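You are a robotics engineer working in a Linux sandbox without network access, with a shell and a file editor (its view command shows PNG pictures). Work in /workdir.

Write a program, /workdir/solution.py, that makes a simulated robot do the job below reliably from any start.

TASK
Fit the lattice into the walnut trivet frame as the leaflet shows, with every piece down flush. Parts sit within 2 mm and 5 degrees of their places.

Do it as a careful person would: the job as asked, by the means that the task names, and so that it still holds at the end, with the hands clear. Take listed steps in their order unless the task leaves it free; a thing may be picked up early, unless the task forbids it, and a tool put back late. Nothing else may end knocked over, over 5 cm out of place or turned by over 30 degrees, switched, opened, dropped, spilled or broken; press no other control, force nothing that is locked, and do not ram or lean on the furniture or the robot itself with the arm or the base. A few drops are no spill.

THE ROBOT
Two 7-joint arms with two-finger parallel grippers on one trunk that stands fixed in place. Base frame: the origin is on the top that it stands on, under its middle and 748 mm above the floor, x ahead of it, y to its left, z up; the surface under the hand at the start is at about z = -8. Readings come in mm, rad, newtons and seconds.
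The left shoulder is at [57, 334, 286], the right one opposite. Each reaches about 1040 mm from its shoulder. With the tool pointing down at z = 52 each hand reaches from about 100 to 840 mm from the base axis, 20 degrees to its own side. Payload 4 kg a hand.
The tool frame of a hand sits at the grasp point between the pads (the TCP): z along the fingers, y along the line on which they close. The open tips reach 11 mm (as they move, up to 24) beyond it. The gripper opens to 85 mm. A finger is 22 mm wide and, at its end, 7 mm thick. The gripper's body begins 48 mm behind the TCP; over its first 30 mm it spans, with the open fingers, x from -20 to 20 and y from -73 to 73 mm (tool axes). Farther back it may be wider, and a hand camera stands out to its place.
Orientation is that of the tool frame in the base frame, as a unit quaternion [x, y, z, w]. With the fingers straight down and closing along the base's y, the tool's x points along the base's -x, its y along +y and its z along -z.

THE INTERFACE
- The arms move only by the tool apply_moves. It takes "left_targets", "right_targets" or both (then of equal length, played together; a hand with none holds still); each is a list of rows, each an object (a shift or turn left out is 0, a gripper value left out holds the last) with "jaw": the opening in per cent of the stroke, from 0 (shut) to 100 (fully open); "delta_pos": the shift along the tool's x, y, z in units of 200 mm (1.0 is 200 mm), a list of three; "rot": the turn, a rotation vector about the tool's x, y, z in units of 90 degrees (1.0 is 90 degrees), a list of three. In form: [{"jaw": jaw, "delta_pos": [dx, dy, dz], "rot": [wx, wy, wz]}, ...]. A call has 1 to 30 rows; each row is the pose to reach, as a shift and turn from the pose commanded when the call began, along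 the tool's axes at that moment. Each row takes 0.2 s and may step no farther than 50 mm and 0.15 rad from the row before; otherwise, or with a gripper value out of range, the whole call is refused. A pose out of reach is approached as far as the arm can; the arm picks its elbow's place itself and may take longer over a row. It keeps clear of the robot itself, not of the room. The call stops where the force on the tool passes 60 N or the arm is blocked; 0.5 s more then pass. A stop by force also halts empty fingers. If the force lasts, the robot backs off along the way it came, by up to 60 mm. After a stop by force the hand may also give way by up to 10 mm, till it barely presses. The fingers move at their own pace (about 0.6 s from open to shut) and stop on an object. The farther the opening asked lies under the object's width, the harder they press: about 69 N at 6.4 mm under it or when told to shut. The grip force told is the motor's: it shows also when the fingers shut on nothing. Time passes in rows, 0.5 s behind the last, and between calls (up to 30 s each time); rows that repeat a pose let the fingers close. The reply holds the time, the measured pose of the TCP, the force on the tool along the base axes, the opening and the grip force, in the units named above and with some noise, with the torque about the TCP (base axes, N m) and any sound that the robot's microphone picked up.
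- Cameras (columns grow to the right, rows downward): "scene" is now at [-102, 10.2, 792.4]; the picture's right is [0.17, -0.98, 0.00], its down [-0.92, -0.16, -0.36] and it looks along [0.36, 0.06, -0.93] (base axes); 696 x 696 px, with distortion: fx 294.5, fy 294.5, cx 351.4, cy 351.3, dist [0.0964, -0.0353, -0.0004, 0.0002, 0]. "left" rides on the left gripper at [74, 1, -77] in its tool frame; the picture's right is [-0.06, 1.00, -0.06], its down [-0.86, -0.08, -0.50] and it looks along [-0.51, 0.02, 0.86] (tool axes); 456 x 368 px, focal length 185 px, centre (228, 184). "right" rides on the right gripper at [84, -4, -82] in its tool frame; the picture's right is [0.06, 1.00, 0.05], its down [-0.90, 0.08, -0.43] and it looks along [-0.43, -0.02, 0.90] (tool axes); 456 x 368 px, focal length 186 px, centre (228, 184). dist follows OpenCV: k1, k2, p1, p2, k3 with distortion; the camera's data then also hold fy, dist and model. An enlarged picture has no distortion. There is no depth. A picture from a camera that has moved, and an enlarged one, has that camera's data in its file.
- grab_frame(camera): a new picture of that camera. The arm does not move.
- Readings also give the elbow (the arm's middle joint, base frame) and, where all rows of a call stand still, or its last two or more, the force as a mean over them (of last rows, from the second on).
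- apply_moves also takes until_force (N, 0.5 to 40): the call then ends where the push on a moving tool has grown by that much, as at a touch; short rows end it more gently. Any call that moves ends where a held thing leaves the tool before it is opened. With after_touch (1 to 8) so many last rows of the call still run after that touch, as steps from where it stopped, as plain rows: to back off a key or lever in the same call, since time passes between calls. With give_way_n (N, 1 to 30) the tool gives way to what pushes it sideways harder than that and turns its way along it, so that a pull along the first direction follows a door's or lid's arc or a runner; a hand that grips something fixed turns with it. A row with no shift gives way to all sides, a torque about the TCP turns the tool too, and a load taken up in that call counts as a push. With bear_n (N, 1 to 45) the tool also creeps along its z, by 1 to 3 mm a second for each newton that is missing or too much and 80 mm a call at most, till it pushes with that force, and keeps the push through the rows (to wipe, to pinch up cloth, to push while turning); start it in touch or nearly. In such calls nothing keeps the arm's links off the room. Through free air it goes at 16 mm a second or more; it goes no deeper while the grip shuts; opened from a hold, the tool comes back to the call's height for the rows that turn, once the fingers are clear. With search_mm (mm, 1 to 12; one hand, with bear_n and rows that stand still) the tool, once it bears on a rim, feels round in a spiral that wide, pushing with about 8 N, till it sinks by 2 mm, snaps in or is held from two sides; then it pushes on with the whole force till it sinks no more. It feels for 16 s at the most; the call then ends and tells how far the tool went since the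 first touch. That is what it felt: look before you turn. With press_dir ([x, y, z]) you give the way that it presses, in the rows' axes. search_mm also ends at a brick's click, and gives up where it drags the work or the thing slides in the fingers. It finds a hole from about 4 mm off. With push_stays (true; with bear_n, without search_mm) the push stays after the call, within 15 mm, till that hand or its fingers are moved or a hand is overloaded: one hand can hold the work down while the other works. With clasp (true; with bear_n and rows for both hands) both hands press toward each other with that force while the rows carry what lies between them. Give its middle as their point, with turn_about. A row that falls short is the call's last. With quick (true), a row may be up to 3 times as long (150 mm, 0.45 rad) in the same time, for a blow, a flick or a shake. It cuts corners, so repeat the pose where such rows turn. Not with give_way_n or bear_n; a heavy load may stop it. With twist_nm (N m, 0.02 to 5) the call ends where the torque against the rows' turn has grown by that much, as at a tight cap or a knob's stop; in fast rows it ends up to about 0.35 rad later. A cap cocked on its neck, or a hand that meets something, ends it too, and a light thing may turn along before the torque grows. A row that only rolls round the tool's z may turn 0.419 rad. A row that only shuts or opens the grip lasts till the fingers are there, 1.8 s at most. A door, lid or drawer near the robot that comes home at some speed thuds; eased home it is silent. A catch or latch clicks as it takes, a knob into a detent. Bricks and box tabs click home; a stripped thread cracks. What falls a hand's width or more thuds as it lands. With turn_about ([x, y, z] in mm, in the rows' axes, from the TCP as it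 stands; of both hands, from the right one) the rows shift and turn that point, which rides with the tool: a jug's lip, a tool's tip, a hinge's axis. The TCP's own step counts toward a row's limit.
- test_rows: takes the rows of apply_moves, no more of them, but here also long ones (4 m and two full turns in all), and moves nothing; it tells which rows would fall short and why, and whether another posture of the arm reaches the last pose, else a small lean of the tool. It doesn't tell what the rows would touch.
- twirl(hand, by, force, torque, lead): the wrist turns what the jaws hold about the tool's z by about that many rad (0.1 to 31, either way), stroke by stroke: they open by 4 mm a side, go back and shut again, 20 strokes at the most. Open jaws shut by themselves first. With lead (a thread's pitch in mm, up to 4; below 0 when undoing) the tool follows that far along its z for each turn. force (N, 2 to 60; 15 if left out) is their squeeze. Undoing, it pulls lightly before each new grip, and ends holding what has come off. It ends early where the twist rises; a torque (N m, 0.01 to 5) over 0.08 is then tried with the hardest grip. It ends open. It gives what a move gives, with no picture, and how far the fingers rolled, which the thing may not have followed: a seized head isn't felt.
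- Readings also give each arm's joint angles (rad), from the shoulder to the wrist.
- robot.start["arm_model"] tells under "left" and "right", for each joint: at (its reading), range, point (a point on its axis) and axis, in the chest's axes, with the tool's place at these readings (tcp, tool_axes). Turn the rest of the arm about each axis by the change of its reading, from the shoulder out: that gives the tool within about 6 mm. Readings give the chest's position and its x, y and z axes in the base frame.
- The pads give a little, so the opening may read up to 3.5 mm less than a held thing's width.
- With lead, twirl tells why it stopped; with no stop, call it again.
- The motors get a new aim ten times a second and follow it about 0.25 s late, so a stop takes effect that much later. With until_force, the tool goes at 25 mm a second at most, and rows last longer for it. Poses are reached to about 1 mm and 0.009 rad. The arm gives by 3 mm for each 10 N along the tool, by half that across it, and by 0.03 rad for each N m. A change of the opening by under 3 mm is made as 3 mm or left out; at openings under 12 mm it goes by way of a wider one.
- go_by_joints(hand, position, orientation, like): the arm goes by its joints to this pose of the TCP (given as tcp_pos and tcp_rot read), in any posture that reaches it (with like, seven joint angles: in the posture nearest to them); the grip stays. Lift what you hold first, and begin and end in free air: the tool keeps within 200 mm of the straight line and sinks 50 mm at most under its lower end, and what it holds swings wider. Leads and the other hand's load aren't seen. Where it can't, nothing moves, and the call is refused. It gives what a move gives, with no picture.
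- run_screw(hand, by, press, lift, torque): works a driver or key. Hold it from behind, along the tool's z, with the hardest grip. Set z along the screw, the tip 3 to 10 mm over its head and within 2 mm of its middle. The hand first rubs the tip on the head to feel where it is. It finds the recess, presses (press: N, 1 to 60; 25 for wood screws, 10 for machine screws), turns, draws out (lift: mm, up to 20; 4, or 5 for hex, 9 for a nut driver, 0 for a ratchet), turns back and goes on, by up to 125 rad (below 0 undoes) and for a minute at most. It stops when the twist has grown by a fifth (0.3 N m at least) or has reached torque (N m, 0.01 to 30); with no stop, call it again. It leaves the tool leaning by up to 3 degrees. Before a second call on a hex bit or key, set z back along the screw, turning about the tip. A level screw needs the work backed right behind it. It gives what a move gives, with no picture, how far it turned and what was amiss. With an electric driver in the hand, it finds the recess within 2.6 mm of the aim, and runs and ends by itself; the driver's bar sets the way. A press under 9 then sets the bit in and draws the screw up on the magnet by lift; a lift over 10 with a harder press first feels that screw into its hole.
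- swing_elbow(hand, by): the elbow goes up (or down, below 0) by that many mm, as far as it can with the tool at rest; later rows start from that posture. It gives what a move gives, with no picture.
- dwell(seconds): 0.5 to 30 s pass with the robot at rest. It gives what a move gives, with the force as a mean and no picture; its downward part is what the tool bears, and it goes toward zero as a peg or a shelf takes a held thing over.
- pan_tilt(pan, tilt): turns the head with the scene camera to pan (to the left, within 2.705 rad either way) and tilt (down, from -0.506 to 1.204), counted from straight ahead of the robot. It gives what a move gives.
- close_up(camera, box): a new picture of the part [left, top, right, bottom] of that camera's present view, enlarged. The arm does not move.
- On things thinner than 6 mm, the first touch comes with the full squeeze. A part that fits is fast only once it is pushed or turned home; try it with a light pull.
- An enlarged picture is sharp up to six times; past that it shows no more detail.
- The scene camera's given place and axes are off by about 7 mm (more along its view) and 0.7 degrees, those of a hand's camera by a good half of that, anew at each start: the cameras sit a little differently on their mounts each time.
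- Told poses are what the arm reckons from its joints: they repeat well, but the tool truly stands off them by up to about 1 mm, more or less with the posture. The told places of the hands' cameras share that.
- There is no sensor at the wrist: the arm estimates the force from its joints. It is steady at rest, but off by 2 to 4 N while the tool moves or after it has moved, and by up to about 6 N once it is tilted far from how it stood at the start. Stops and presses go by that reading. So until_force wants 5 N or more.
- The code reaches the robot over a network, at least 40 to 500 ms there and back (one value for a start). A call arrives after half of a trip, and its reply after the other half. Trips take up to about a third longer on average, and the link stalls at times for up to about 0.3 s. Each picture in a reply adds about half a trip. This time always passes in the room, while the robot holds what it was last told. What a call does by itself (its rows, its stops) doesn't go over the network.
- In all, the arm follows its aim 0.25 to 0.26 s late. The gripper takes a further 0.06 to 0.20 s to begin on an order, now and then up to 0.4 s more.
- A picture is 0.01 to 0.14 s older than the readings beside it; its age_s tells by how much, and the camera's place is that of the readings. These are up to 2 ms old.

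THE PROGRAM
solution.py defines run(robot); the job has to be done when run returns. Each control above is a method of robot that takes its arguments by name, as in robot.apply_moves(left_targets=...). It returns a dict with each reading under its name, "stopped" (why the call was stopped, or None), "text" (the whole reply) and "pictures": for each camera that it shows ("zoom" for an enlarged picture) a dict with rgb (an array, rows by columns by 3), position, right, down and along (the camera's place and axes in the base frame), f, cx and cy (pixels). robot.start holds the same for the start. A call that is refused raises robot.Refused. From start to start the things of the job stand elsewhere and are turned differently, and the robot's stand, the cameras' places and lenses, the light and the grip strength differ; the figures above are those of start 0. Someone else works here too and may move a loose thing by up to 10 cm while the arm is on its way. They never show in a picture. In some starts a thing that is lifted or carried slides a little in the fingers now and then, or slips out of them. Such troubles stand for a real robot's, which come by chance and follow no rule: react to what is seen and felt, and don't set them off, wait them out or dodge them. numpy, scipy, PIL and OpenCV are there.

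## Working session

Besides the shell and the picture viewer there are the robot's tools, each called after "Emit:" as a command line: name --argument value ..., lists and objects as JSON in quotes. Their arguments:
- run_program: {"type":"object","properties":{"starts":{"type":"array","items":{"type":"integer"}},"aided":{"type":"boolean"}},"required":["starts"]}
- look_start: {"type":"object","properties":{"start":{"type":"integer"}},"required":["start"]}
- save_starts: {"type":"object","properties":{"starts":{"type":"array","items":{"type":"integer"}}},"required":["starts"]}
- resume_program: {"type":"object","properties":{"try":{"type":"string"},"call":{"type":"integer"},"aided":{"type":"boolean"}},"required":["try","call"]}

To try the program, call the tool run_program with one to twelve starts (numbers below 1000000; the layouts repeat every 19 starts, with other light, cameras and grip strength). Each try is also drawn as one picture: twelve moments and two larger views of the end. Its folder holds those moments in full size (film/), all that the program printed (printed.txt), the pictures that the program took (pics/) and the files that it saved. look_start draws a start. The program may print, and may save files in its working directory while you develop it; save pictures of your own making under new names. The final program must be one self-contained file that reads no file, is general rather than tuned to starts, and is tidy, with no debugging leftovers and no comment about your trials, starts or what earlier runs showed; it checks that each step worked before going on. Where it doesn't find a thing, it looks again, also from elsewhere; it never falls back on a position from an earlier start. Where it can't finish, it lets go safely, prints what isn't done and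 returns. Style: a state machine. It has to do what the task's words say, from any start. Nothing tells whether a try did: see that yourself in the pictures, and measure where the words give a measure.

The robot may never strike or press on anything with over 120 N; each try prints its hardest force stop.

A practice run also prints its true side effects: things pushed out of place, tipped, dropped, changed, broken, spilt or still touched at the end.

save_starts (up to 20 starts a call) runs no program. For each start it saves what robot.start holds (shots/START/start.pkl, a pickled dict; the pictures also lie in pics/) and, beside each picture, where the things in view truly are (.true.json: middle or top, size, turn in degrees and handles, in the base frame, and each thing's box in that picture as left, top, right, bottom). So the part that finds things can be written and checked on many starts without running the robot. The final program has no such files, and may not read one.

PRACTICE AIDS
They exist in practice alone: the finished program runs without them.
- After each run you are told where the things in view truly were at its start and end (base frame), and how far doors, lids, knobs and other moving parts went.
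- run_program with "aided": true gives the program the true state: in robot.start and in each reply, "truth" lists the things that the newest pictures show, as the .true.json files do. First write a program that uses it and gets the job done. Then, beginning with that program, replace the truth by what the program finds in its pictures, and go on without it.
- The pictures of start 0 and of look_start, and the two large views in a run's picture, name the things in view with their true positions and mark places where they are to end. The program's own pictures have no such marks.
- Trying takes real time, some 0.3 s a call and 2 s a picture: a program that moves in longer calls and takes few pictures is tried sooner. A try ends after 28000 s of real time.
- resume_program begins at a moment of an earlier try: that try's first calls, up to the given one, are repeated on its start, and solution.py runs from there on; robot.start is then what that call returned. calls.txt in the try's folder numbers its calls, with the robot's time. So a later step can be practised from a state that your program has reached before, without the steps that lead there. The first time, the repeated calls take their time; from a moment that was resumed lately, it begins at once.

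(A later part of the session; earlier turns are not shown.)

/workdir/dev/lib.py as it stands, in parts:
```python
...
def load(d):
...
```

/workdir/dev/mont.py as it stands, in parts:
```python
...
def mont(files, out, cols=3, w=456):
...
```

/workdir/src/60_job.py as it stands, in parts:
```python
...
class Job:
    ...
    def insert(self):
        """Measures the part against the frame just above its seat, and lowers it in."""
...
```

View /tmp/e45.png

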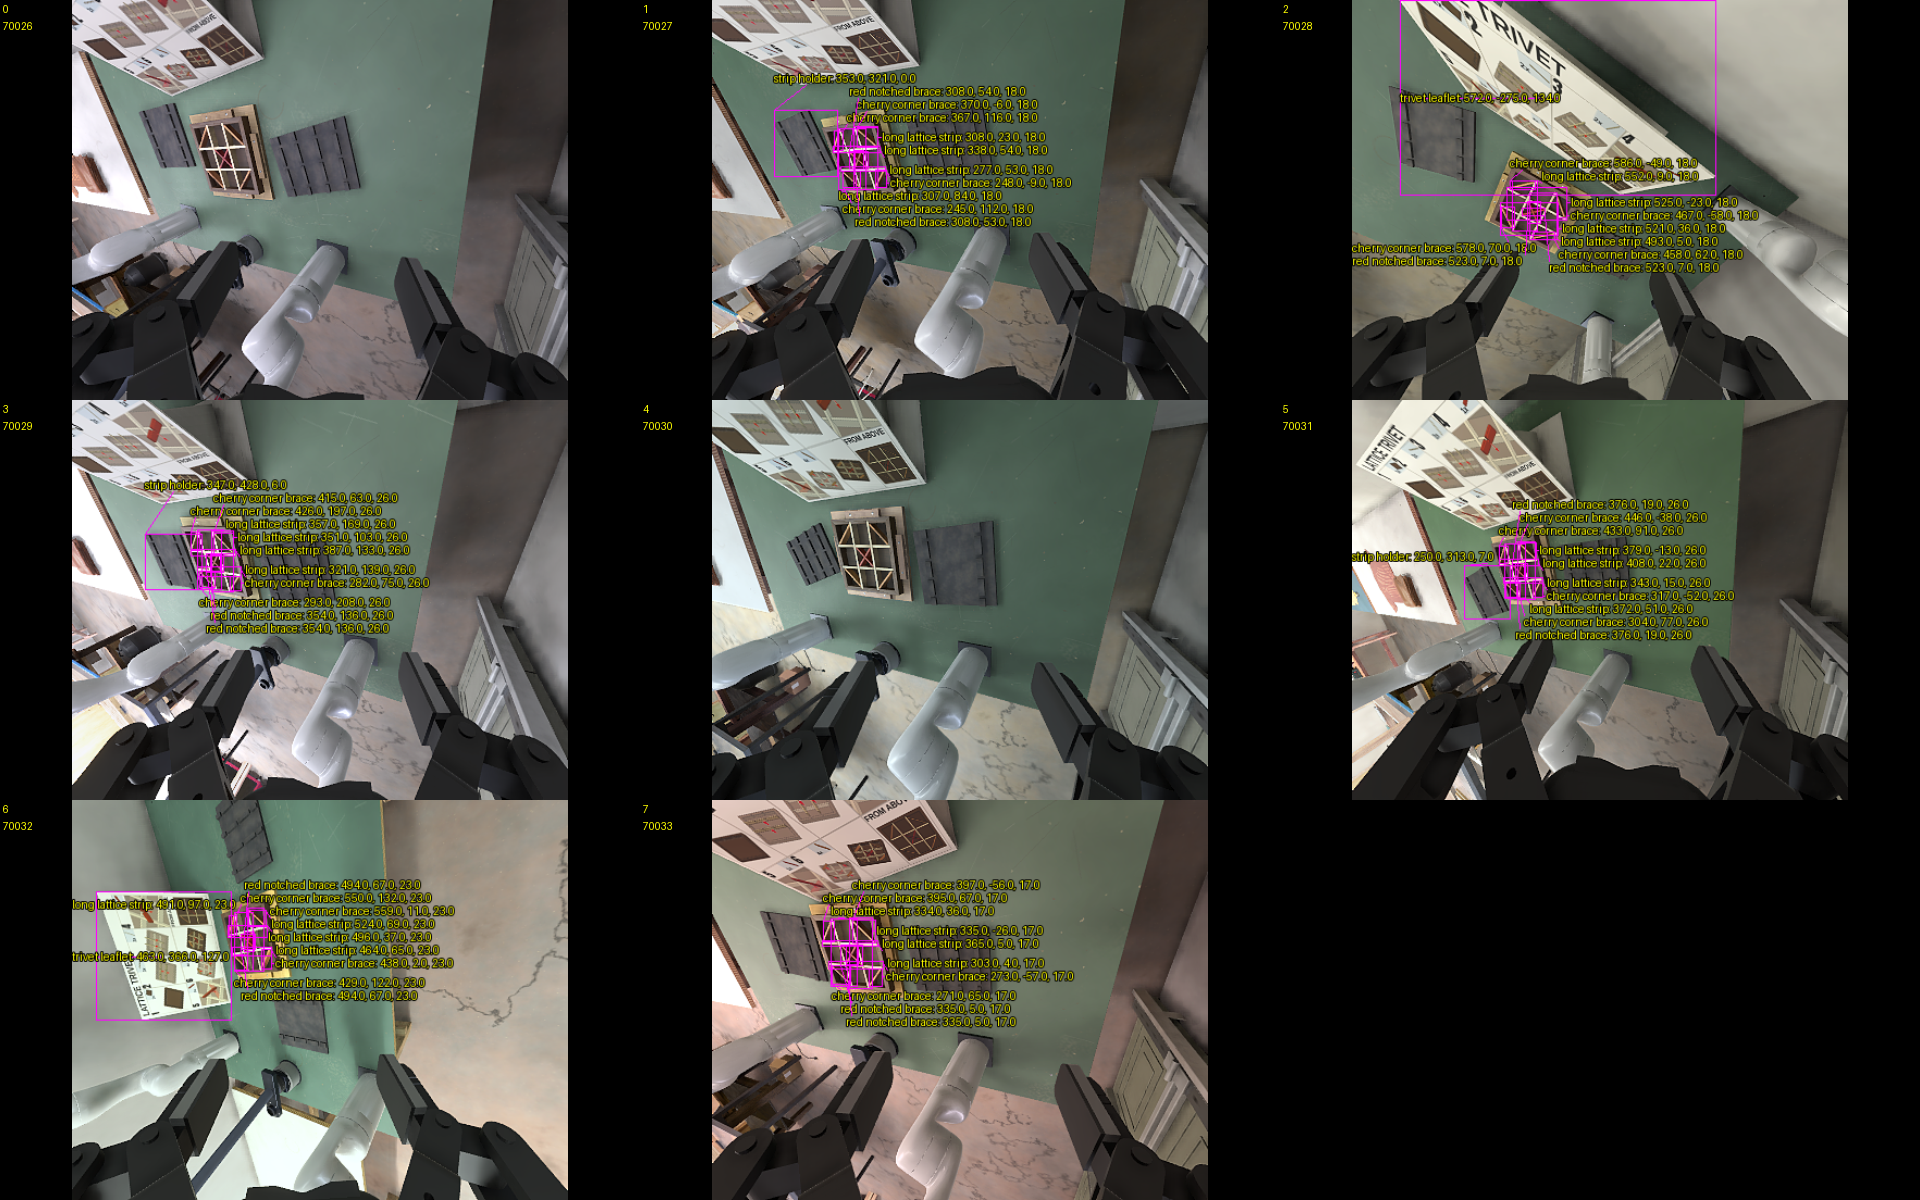

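View /tmp/e46.png

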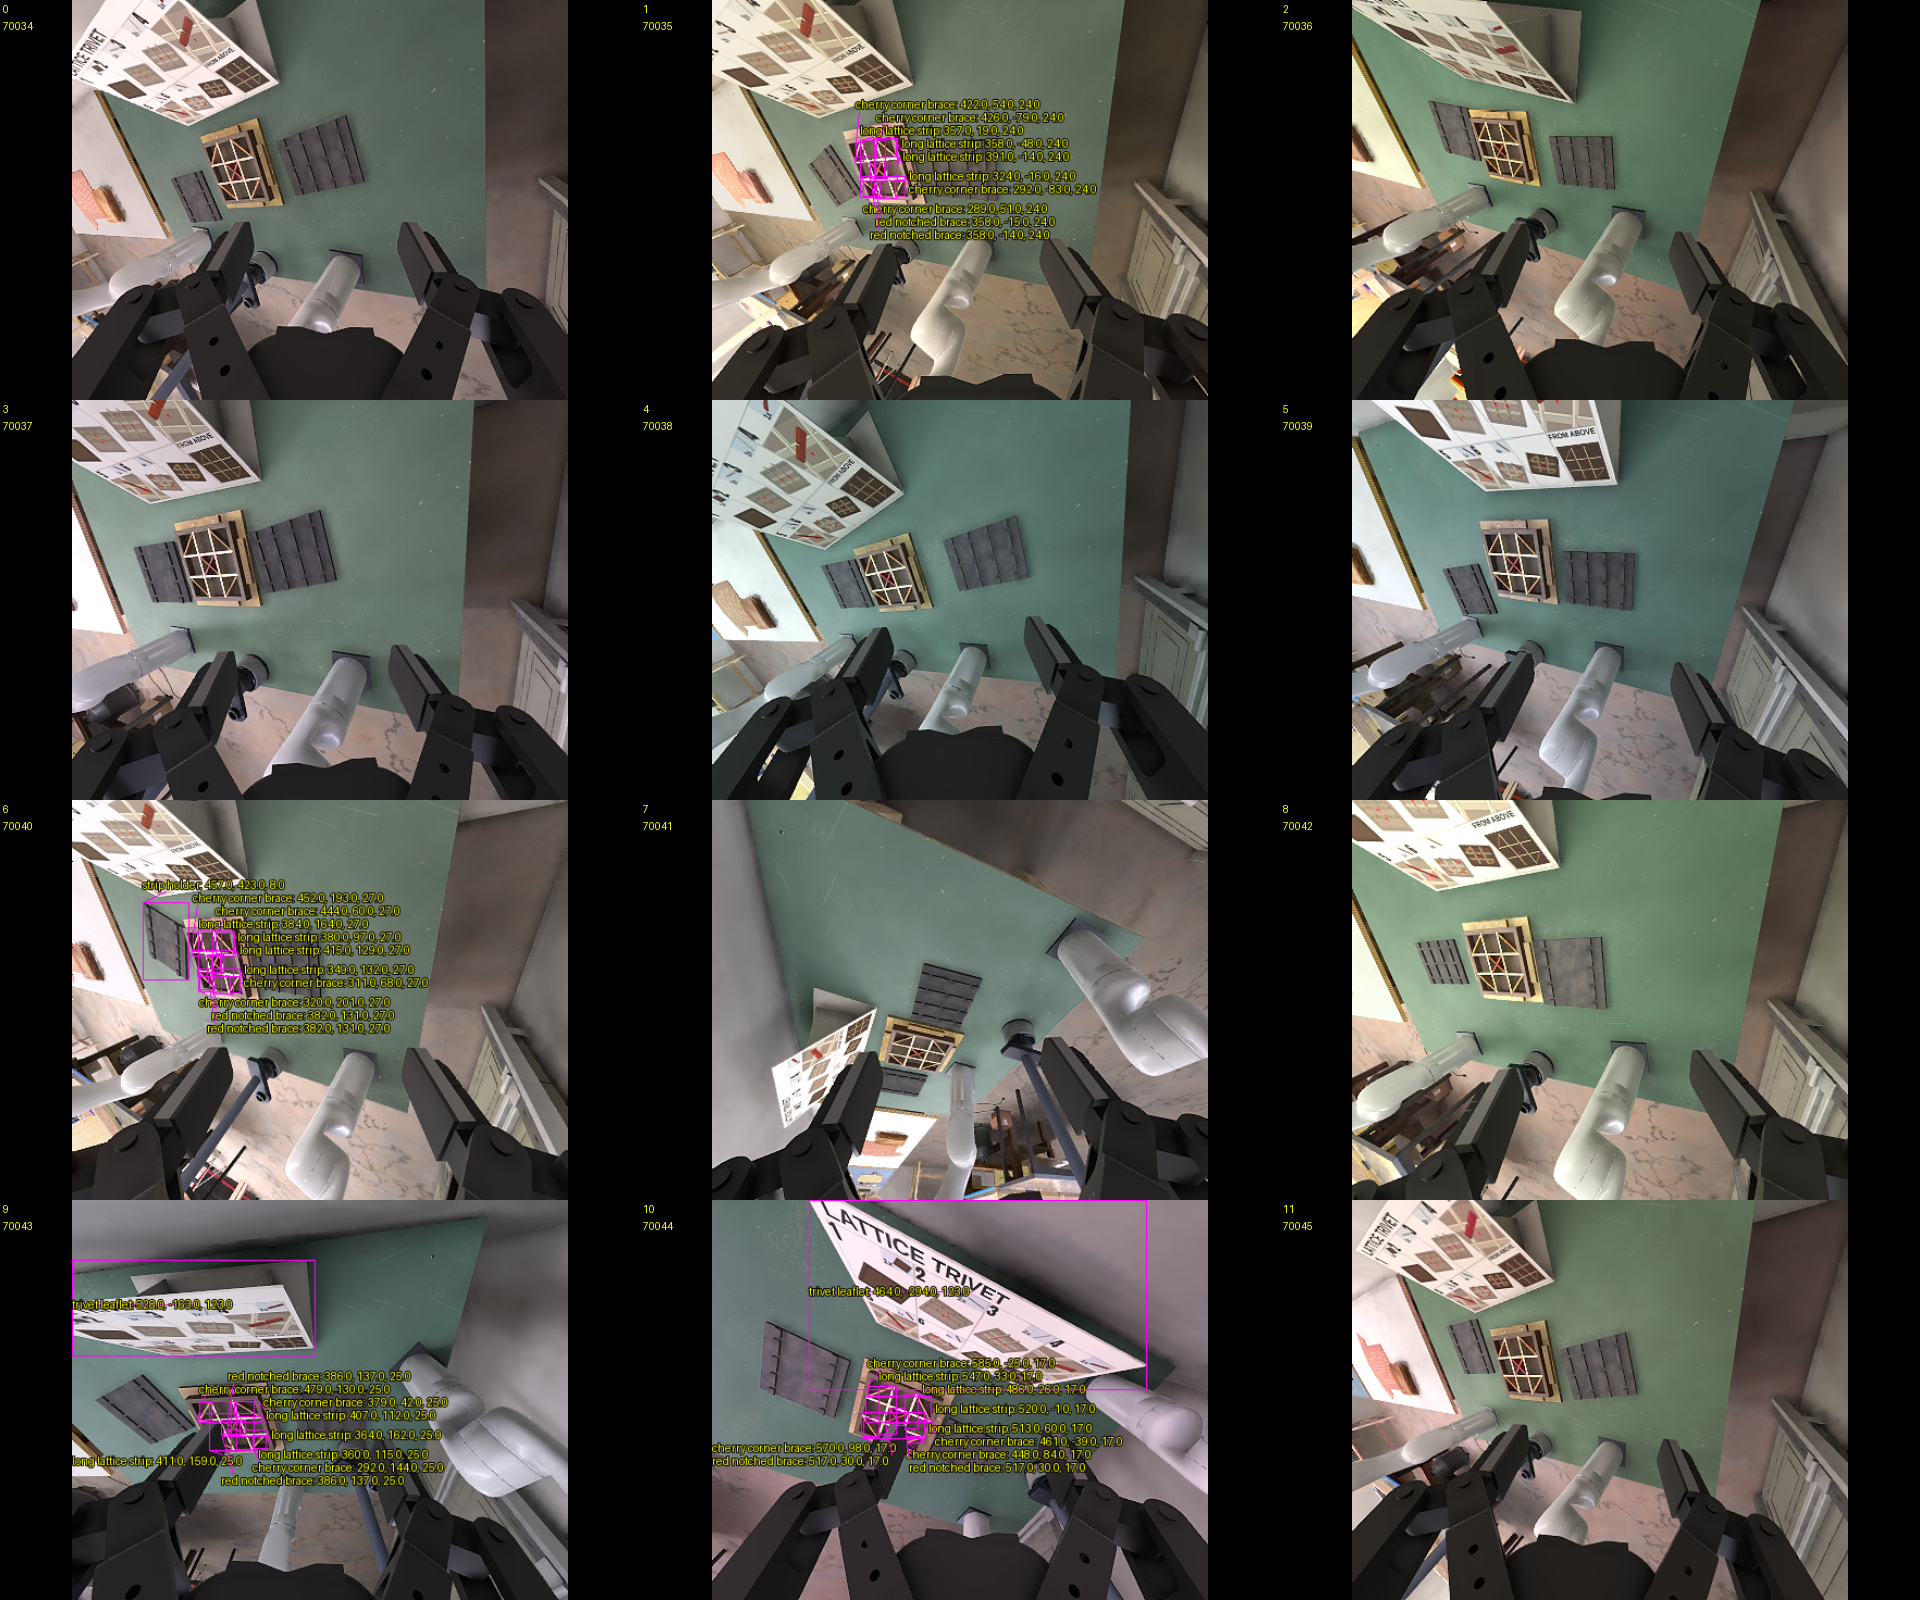

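```bash
cd /workdir && for s in 70026 70030 70034 70036 70037 70038 70039 70041 70042 70045; do d=$(ls -d runs/04[56]_*start$s*); echo "== $d"; ls $d/pics/*.png | tail -4; tail -4 $d/printed.txt; done; cat dev/mont.py
```

```text
== runs/045_start70026
runs/045_start70026/pics/728_zoom.png
runs/045_start70026/pics/729_zoom.png
runs/045_start70026/pics/730_zoom.png
runs/045_start70026/pics/731_zoom.png
The far right corner brace is in.
The near left corner brace is in.
The near right corner brace is in.
Done: every piece is in and down flush.
== runs/045_start70030
runs/045_start70030/pics/704_zoom.png
runs/045_start70030/pics/705_zoom.png
runs/045_start70030/pics/706_zoom.png
runs/045_start70030/pics/707_zoom.png
The far right corner brace is in.
The near left corner brace is in.
The near right corner brace is in.
Done: every piece is in and down flush.
== runs/046_start70034
runs/046_start70034/pics/695_zoom.png
runs/046_start70034/pics/696_zoom.png
runs/046_start70034/pics/697_zoom.png
runs/046_start70034/pics/698_zoom.png
The far right corner brace is in.
The near left corner brace is in.
The near right corner brace is in.
Done: every piece is in and down flush.
== runs/046_start70036
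runs/046_start70036/pics/725_zoom.png
runs/046_start70036/pics/726_zoom.png
runs/046_start70036/pics/727_zoom.png
runs/046_start70036/pics/728_zoom.png
INSERT: the part slipped out of the fingers
The near left corner brace is in.
The near right corner brace is in.
Done: every piece is in and down flush.
== runs/046_start70037
runs/046_start70037/pics/719_zoom.png
runs/046_start70037/pics/720_zoom.png
runs/046_start70037/pics/721_zoom.png
runs/046_start70037/pics/722_zoom.png
The far right corner brace is in.
The near left corner brace is in.
The near right corner brace is in.
Done: every piece is in and down flush.
== runs/046_start70038
runs/046_start70038/pics/690_zoom.png
runs/046_start70038/pics/691_zoom.png
runs/046_start70038/pics/692_zoom.png
runs/046_start70038/pics/693_zoom.png
The far right corner brace is in.
The near left corner brace is in.
The near right corner brace is in.
Done: every piece is in and down flush.
== runs/046_start70039
runs/046_start70039/pics/739_zoom.png
runs/046_start70039/pics/740_zoom.png
runs/046_start70039/pics/741_zoom.png
runs/046_start70039/pics/742_zoom.png
The far right corner brace is in.
The near left corner brace is in.
The near right corner brace is in.
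Done: every piece is in and down flush.
== runs/046_start70041
runs/046_start70041/pics/828_zoom.png
runs/046_start70041/pics/829_zoom.png
runs/046_start70041/pics/830_zoom.png
runs/046_start70041/pics/831_zoom.png
The near left corner brace is in.
INSERT: the part slipped out of the fingers
The near right corner brace is in.
Done: every piece is in and down flush.
== runs/046_start70042
runs/046_start70042/pics/791_zoom.png
runs/046_start70042/pics/792_zoom.png
runs/046_start70042/pics/793_zoom.png
runs/046_start70042/pics/794_zoom.png
PICK: the fingers didn't close on the part
The near left corner brace is in.
The near right corner brace is in.
Done: every piece is in and down flush.
== runs/046_start70045
runs/046_start70045/pics/795_zoom.png
runs/046_start70045/pics/796_zoom.png
runs/046_start70045/pics/797_zoom.png
runs/046_start70045/pics/798_zoom.png
INSERT: the part slipped out of the fingers
The near left corner brace is in.
The near right corner brace is in.
Done: every piece is in and down flush.
import sys, glob
from PIL import Image, ImageDraw
def mont(files, out, cols=3, w=456):
    ims=[Image.open(f).convert('RGB') if isinstance(f,str) else Image.fromarray(f) for f in files]
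    ims=[im.resize((w,int(im.height*w/im.width)),Image.LANCZOS) for im in ims]
    h=max(im.height for im in ims); rows=(len(ims)+cols-1)//cols
    W=Image.new('RGB',(w*cols,h*rows))
    for i,im in enumerate(ims):
        ImageDraw.Draw(im).text((3,3),files[i].split('/')[-1] if isinstance(files[i],str) else str(i),fill=(255,255,0))
        W.paste(im,((i%cols)*w,(i//cols)*h))
    W.save(out)
if __name__=='__main__':
    mont(sys.argv[4:],sys.argv[1],int(sys.argv[2]),int(sys.argv[3]))
```

```bash
cd /workdir && python3 - <<'E'
import sys,glob
sys.path.insert(0,'dev')
from mont import mont
from PIL import Image, ImageDraw
import numpy as np
for name,ss in (('a',(70026,70030,70034,70036,70037)),('b',(70038,70039,70041,70042,70045))):
    ims=[]
    for s in ss:
        d=glob.glob(f'runs/04[56]_start{s}')[0]
        fs=sorted(glob.glob(d+'/pics/*.png'),key=lambda f:int(f.split('/')[-1].split('_')[0]))[-4:]
        for f in fs:
            im=Image.open(f).convert('RGB').resize((460,372))
            ImageDraw.Draw(im).text((3,20),str(s),fill=(255,255,0))
            ims.append(np.array(im))
    mont(ims,f'/tmp/close_{name}.png',4,460)
E
```

```text
(no output)
```

View /tmp/close_a.png

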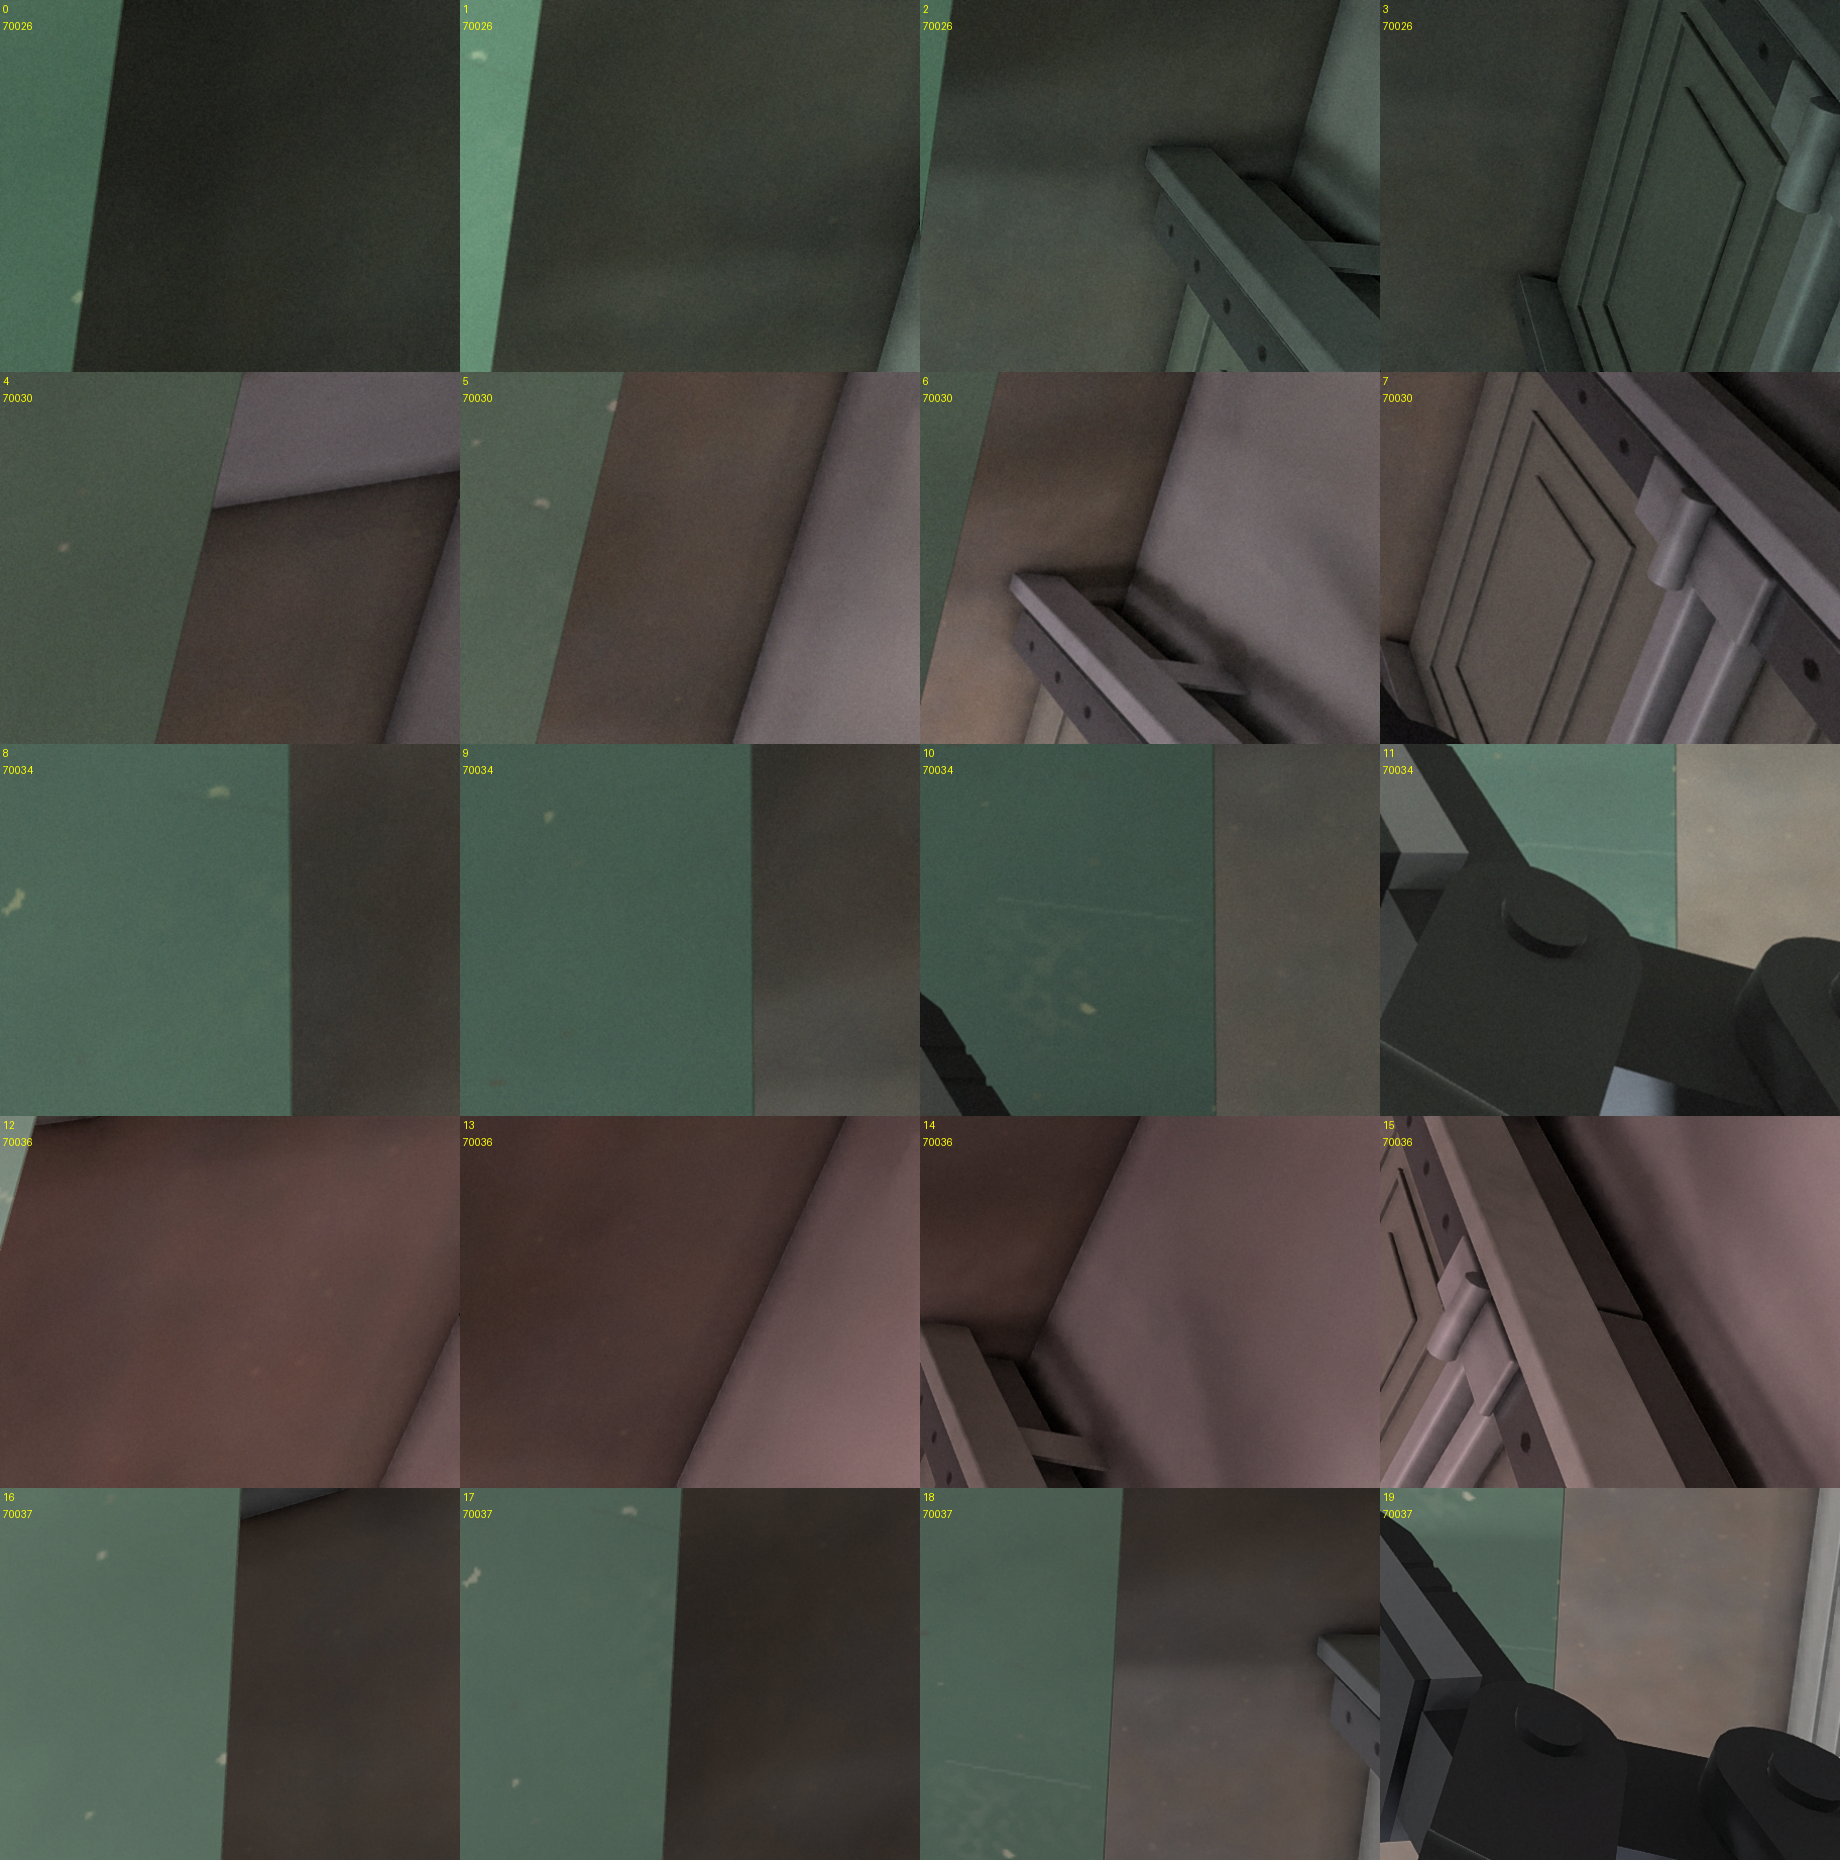

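View /tmp/close_b.png

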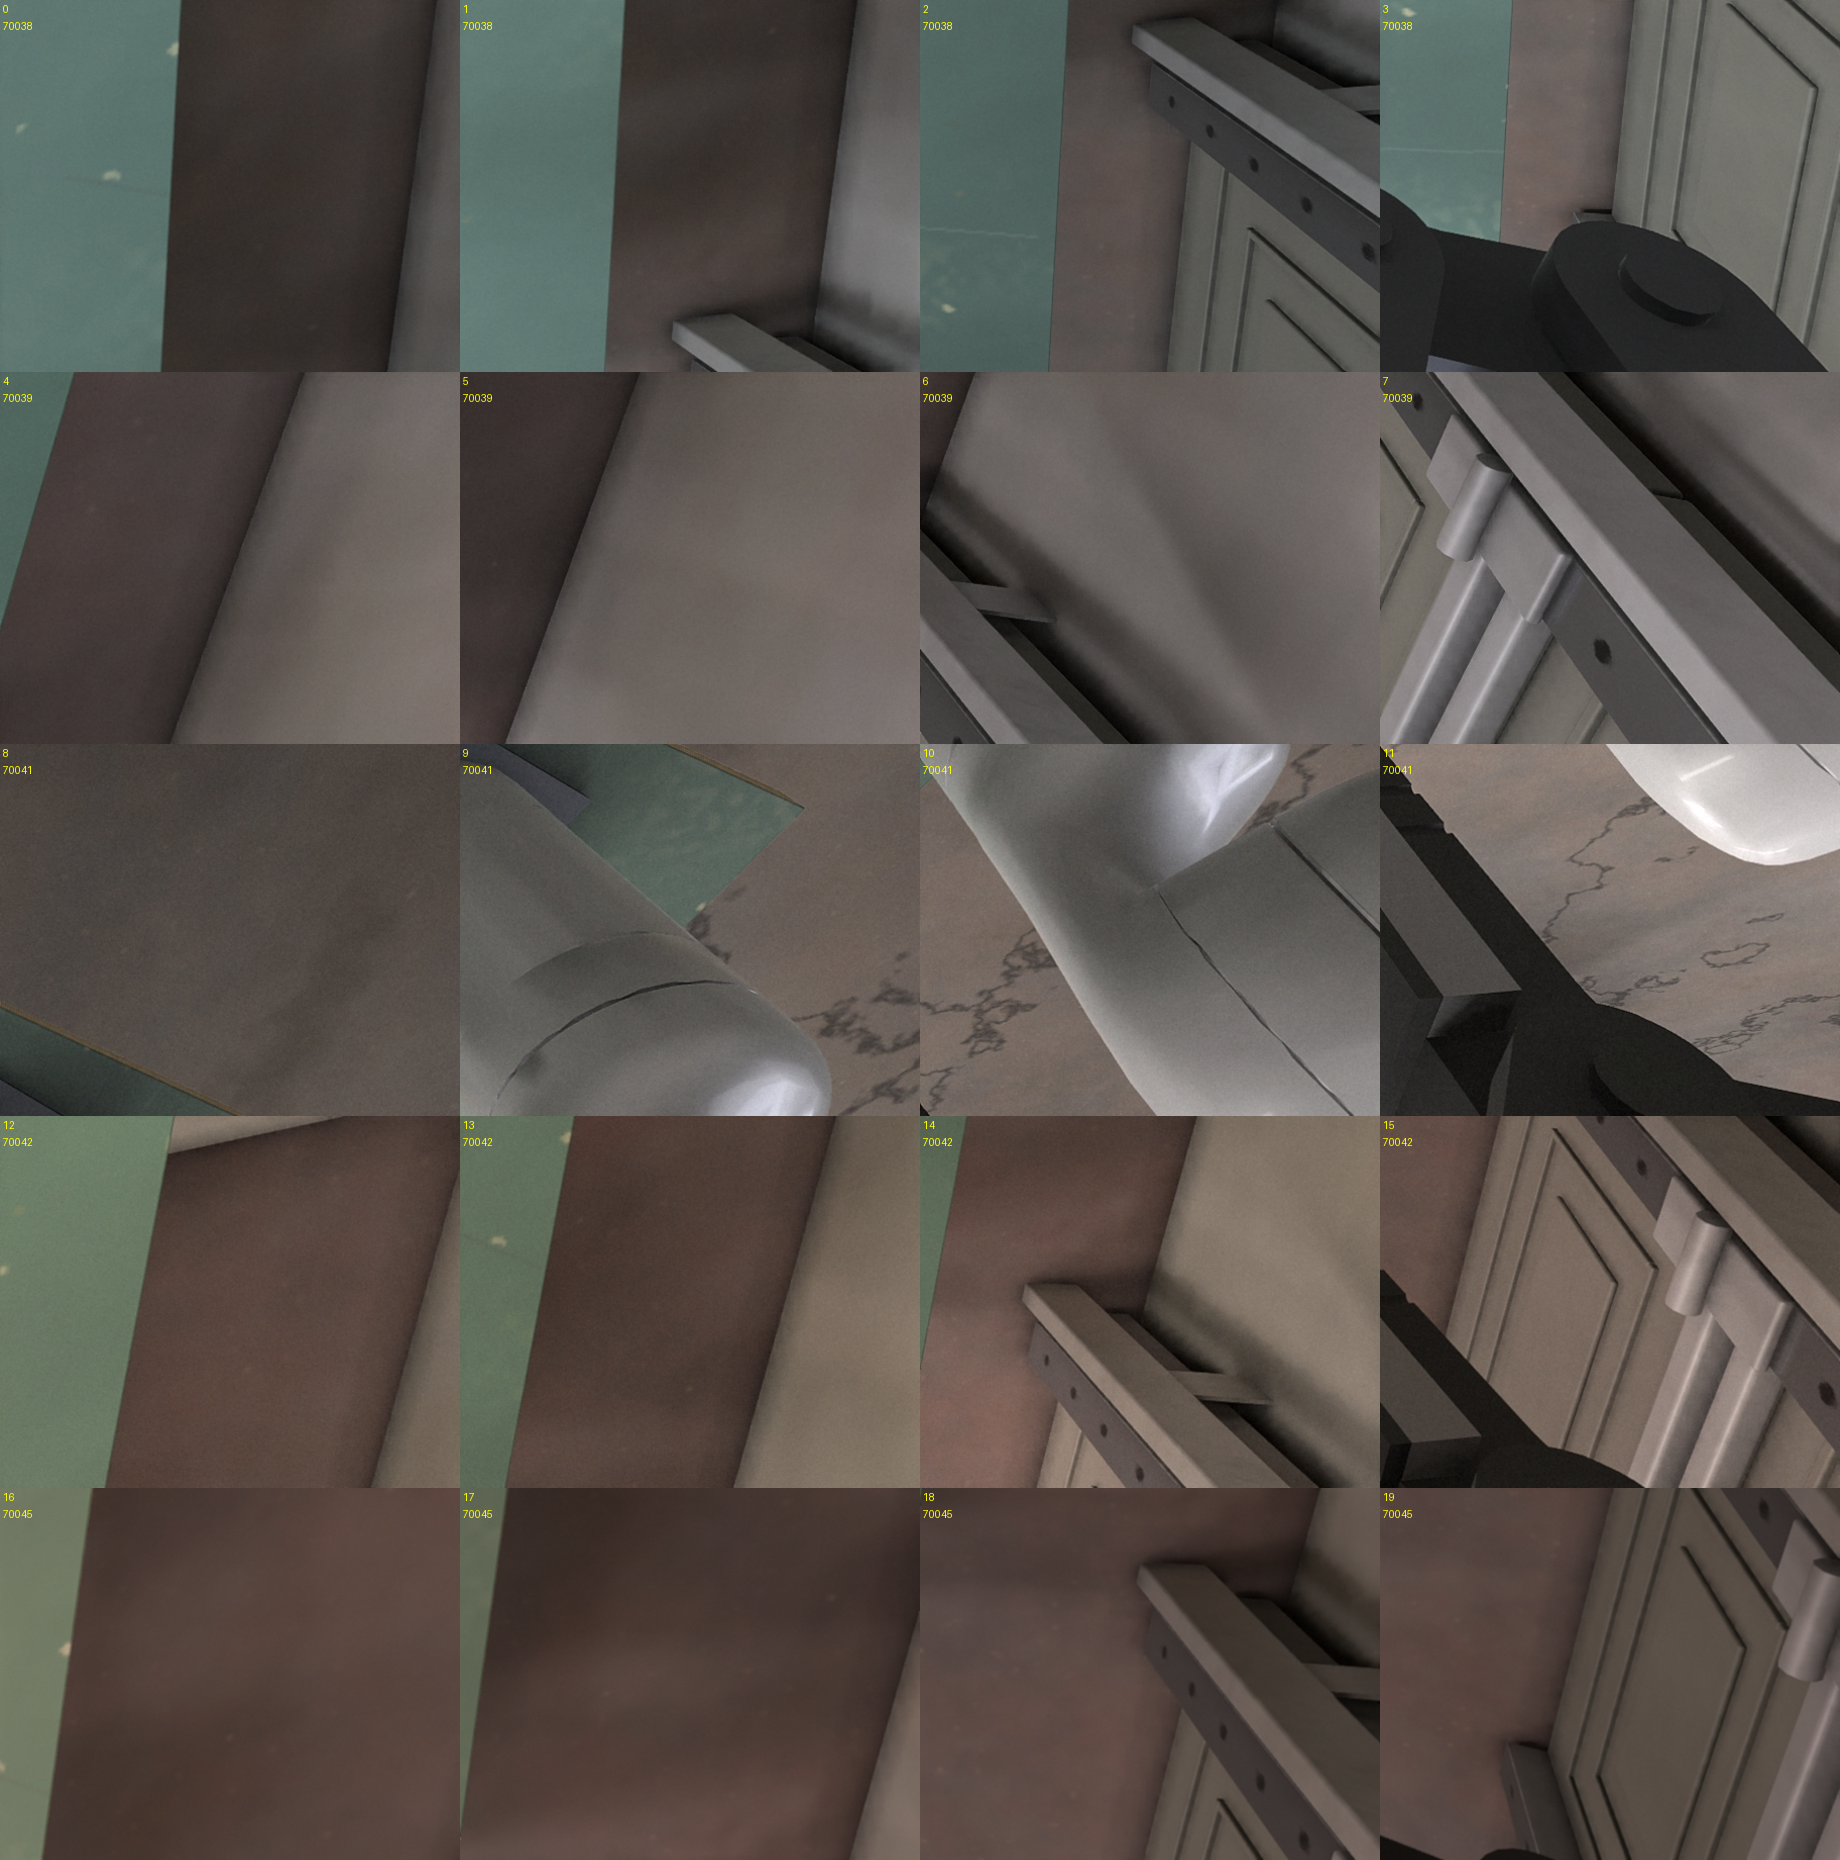

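```bash
cd /workdir && d=runs/046_start70036; ls $d/pics/*.png | tail -70 | xargs -n1 basename | tr '\n' ' '; echo; tail -75 $d/calls.txt | cut -c1-110 | head -60; cat $(ls $d/pics/*.json | tail -1); grep -n "def \(inspect\|final\|check\|verify\|review\|finish\)" solution.py
```

```text
633_zoom.png 634_zoom.png 635_zoom.png 644_zoom.png 645_zoom.png 646_zoom.png 647_zoom.png 651_zoom.png 652_zoom.png 653_zoom.png 654_zoom.png 655_zoom.png 656_zoom.png 669_zoom.png 670_zoom.png 671_zoom.png 672_zoom.png 673_zoom.png 676_zoom.png 677_zoom.png 678_zoom.png 679_zoom.png 680_zoom.png 681_zoom.png 682_zoom.png 683_zoom.png 684_zoom.png 685_zoom.png 686_zoom.png 687_zoom.png 688_zoom.png 689_zoom.png 690_zoom.png 691_zoom.png 692_zoom.png 693_zoom.png 694_zoom.png 695_zoom.png 696_zoom.png 697_zoom.png 698_zoom.png 699_zoom.png 700_zoom.png 701_zoom.png 702_zoom.png 703_zoom.png 704_zoom.png 705_zoom.png 706_zoom.png 707_zoom.png 708_zoom.png 709_zoom.png 710_zoom.png 711_zoom.png 712_zoom.png 713_zoom.png 714_zoom.png 715_zoom.png 716_zoom.png 717_zoom.png 719_zoom.png 720_zoom.png 721_zoom.png 722_zoom.png 723_zoom.png 724_zoom.png 725_zoom.png 726_zoom.png 727_zoom.png 728_zoom.png 
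610 662.7 s close_up
611 662.8 s close_up
612 663.0 s close_up
613 663.1 s close_up
614 664.3 s apply_moves
615 666.5 s apply_moves
616 667.6 s apply_moves
617 668.8 s apply_moves
618 670.0 s apply_moves
619 672.6 s go_by_joints
620 673.4 s apply_moves
621 676.9 s apply_moves
622 677.7 s apply_moves
623 678.5 s apply_moves
624 682.1 s apply_moves
625 683.1 s apply_moves
626 683.2 s close_up
627 683.3 s close_up
628 683.5 s close_up
629 683.6 s close_up
630 683.8 s close_up
631 689.3 s go_by_joints
632 690.9 s apply_moves
633 691.0 s close_up
634 691.1 s close_up
635 691.2 s close_up
636 691.4 s close_up
637 691.5 s close_up
638 691.7 s close_up
639 691.8 s close_up
640 692.0 s close_up
641 692.5 s close_up
642 692.6 s close_up
643 692.7 s close_up
644 692.9 s close_up
645 693.0 s close_up
646 693.1 s close_up
647 693.3 s close_up
648 693.4 s close_up
649 693.5 s close_up
650 693.7 s close_up
651 693.8 s close_up
652 694.0 s close_up
653 694.1 s close_up
654 694.2 s close_up
655 694.4 s close_up
656 694.5 s close_up
657 694.6 s close_up
658 694.8 s close_up
659 694.9 s close_up
660 695.0 s close_up
661 695.5 s close_up
662 695.6 s close_up
663 695.8 s close_up
664 695.9 s close_up
665 696.1 s close_up
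666 696.2 s close_up
667 696.3 s close_up
668 696.5 s close_up
669 696.6 s close_up
{"position": [430.3, -489.6, 490.5], "right": [-0.0779, -0.9083, -0.4108], "down": [-0.877, -0.1335, 0.4616], "along": [-0.4741, 0.3964, -0.7863], "f": 969.6, "cx": -719.1, "cy": -105.1, "age_s": 0.053}1788:    def check_load(arm):
1947:    def inspect(self):
2069:    def finish(self):
```

```bash
cd /workdir && sed -n 1940,2000p solution.py; python3 - <<'E'
import glob,json
for s in (70036,70041):
    d=glob.glob(f'/workdir/runs/04[56]_start{s}')[0]
    fs=sorted(glob.glob(d+'/pics/*_zoom.json'),key=lambda f:int(f.split('/')[-1].split('_')[0]))[-80:]
    last=None
    for f in fs:
        j=json.load(open(f))
        p=[round(x) for x in j['position']]
        if p!=last: print(s,f.split('/')[-1],p,j['f'])
        last=p
E
```

```text
        require(self.close_on(way, part.at(target)), "the fingers didn't close on the part")
        self.scene.loose.remove(part)
        self.setbacks_with_load, self.failed_handovers = 0, []
        arm.move(raised(arm.aim, HOVER), step=15)
        self.check_load(arm)
        return State.INSPECT

    def inspect(self):
        """Looks at the part in the fingers, and decides whether this hold will do."""
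        arm = self.arm
        self.measure_load(self.close_views(arm, arm.held().corners(22)), spread(1, 0.08))
        if not self.seat_for(arm.load):
            return State.PUT_DOWN
        self.way = self.planner.seatings(arm, [arm.grip], self.seat)[0]
        return State.INSERT if self.way else State.HAND_OVER

    def hand_over(self):
        """Passes the part to the other hand, which takes it the way it has to go in."""
        giver, taker = self.arm, self.arm.other
        ways = self.planner.handover(giver, self.seat, self.failed_handovers)
        require(ways, "the hands have no place to meet")
        give, take = ways
        self.failed_handovers.append(take.hold)
        self.travel(giver, give.q)
        taker.set_jaws(take.opening)
        self.travel(taker, take.q)
        self.check_load(giver)
        self.measure_load(self.close_views(taker, giver.held().corners(22)), spread(1, 0.08))
        part = giver.held()
        if not (taker.move(part.pose @ take.hold.backed_off(40), step=20)
                and taker.move(part.pose @ take.hold.tool, until_force=7) and self.close_on(take, part)):
            taker.move(part.pose @ take.hold.backed_off(HOVER), step=15)
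            self.park(taker)
            raise Setback("the other hand didn't get hold of the part")
        self.let_go(giver, 10, HOVER)
        self.park(giver)
        self.check_load(taker)
        return State.INSPECT

    def insert(self):
        """Measures the part against the frame just above its seat, and lowers it in."""
        arm, scene, height = self.arm, self.scene, self.scene.kit.height
        self.park(arm.other)
        self.travel(arm, self.way.q)
        arm.move(raised(self.way.target @ arm.grip.tool, height + 16), step=20)
        self.check_load(arm)
        views = self.close_views(arm, np.concatenate([scene.frame.corners(8), arm.held().corners(15)]))
        fit = self.measure_frame(views, [arm.held()])
        self.measure_load(fit.views, spread(0.2, 0.01))
        tool = self.seat.nearest(fit.body.pose, self.way.target) @ arm.grip.tool
        lifts = np.arange(0.0, height - 3)
        rooms = self.planner.hand_room(np.array([raised(tool, lift) for lift in lifts]), RELEASE_OPENING,
                                       [fit.body, *scene.fitted])
        goal = raised(tool, lifts[rooms < 1.2].max(initial=-0.5) + 1)
        require(arm.move(raised(tool, height + 4), step=8), "the hand didn't get over the seat")
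        for x, y in WIGGLES:
            aside = pose(1.3 * self.way.target[:3, :2] @ (x, y))
            if x or y:
                arm.move(aside @ raised(tool, arm.tool[2, 3] - tool[2, 3] + 2), step=2)
            there = arm.move(aside @ goal, step=2, until_force=8)
            self.check_load(arm)
70036 611_zoom.json [148, 145, 185] 614.5
70036 612_zoom.json [148, 145, 184] 614.5
70036 613_zoom.json [-93, 0, 799] 2052.7
70036 616_zoom.json [106, 111, 157] 666.3
70036 617_zoom.json [-93, 0, 799] 2045.6
70036 623_zoom.json [104, 111, 154] 653.4
70036 625_zoom.json [-93, 0, 799] 2045.6
70036 626_zoom.json [430, 550, 490] 1271.3
70036 632_zoom.json [506, 269, 214] 918.4
70036 633_zoom.json [507, 269, 214] 918.4
70036 634_zoom.json [-93, 0, 799] 2049.8
70036 635_zoom.json [320, 99, 109] 419.1
70036 644_zoom.json [523, 217, 186] 602.4
70036 646_zoom.json [-93, 0, 799] 2048.4
70036 647_zoom.json [430, -490, 491] 1127.5
70036 651_zoom.json [287, -48, 133] 521.6
70036 652_zoom.json [286, -48, 134] 511.6
70036 655_zoom.json [-93, 0, 799] 2052.7
70036 656_zoom.json [430, -490, 490] 1016.6
70036 669_zoom.json [218, -42, 194] 648.0
70036 670_zoom.json [218, -42, 193] 648.0
70036 673_zoom.json [-93, 0, 799] 2052.7
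70036 684_zoom.json [430, 550, 490] 1038.9
70036 704_zoom.json [430, -490, 490] 989.0
70041 725_zoom.json [195, -125, 157] 521.1
70041 726_zoom.json [-93, 0, 799] 1787.8
70041 727_zoom.json [430, -430, 490] 1150.2
70041 731_zoom.json [490, -185, 179] 815.6
70041 733_zoom.json [-93, 0, 799] 1786.5
70041 734_zoom.json [361, 53, 150] 356.5
70041 742_zoom.json [502, -146, 132] 493.3
70041 744_zoom.json [-93, 0, 799] 1786.5
70041 745_zoom.json [490, 550, 490] 1197.5
70041 749_zoom.json [304, 102, 138] 522.2
70041 755_zoom.json [-93, 0, 799] 1774.8
70041 756_zoom.json [490, 550, 490] 1493.3
70041 772_zoom.json [306, 187, 192] 491.9
70041 773_zoom.json [306, 188, 192] 491.9
70041 776_zoom.json [-93, 0, 799] 1774.8
70041 787_zoom.json [490, 550, 490] 826.1
70041 802_zoom.json [430, -430, 490] 1175.8
```

```bash
cd /workdir && python3 - <<'E'
import sys,glob,json
sys.path.insert(0,'dev')
from mont import mont
from PIL import Image, ImageDraw
import numpy as np
ims=[]
for s in (70026,70030,70034,70036,70037,70038,70039,70041,70042,70045):
    d=glob.glob(f'runs/04[56]_start{s}')[0]
    fs=sorted(glob.glob(d+'/pics/*_zoom.json'),key=lambda f:int(f.split('/')[-1].split('_')[0]))
    js=[(f,json.load(open(f))) for f in fs[-110:]]
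    low=[(f,j) for f,j in js if j['position'][2]<300]
    p=np.array(low[-1][1]['position'])
    grp=[(f,j) for f,j in low if np.linalg.norm(np.array(j['position'])-p)<3]
    tiles=[(Image.open(f[:-5]+'.png').convert('RGB'),-j['cx'],-j['cy']) for f,j in grp]
    x0=min(t[1] for t in tiles); y0=min(t[2] for t in tiles)
    W=int(max(t[1]+t[0].width for t in tiles)-x0); H=int(max(t[2]+t[0].height for t in tiles)-y0)
    c=Image.new('RGB',(W,H))
    for im,x,y in tiles: c.paste(im,(int(round(x-x0)),int(round(y-y0))))
    c.thumbnail((620,500)); b=Image.new('RGB',(620,500)); b.paste(c,(0,0))
    ImageDraw.Draw(b).text((3,20),str(s),fill=(255,255,0))
    ims.append(np.array(b))
mont(ims,'/tmp/final_checks.png',3,620)
E
```

```text
(no output)
```

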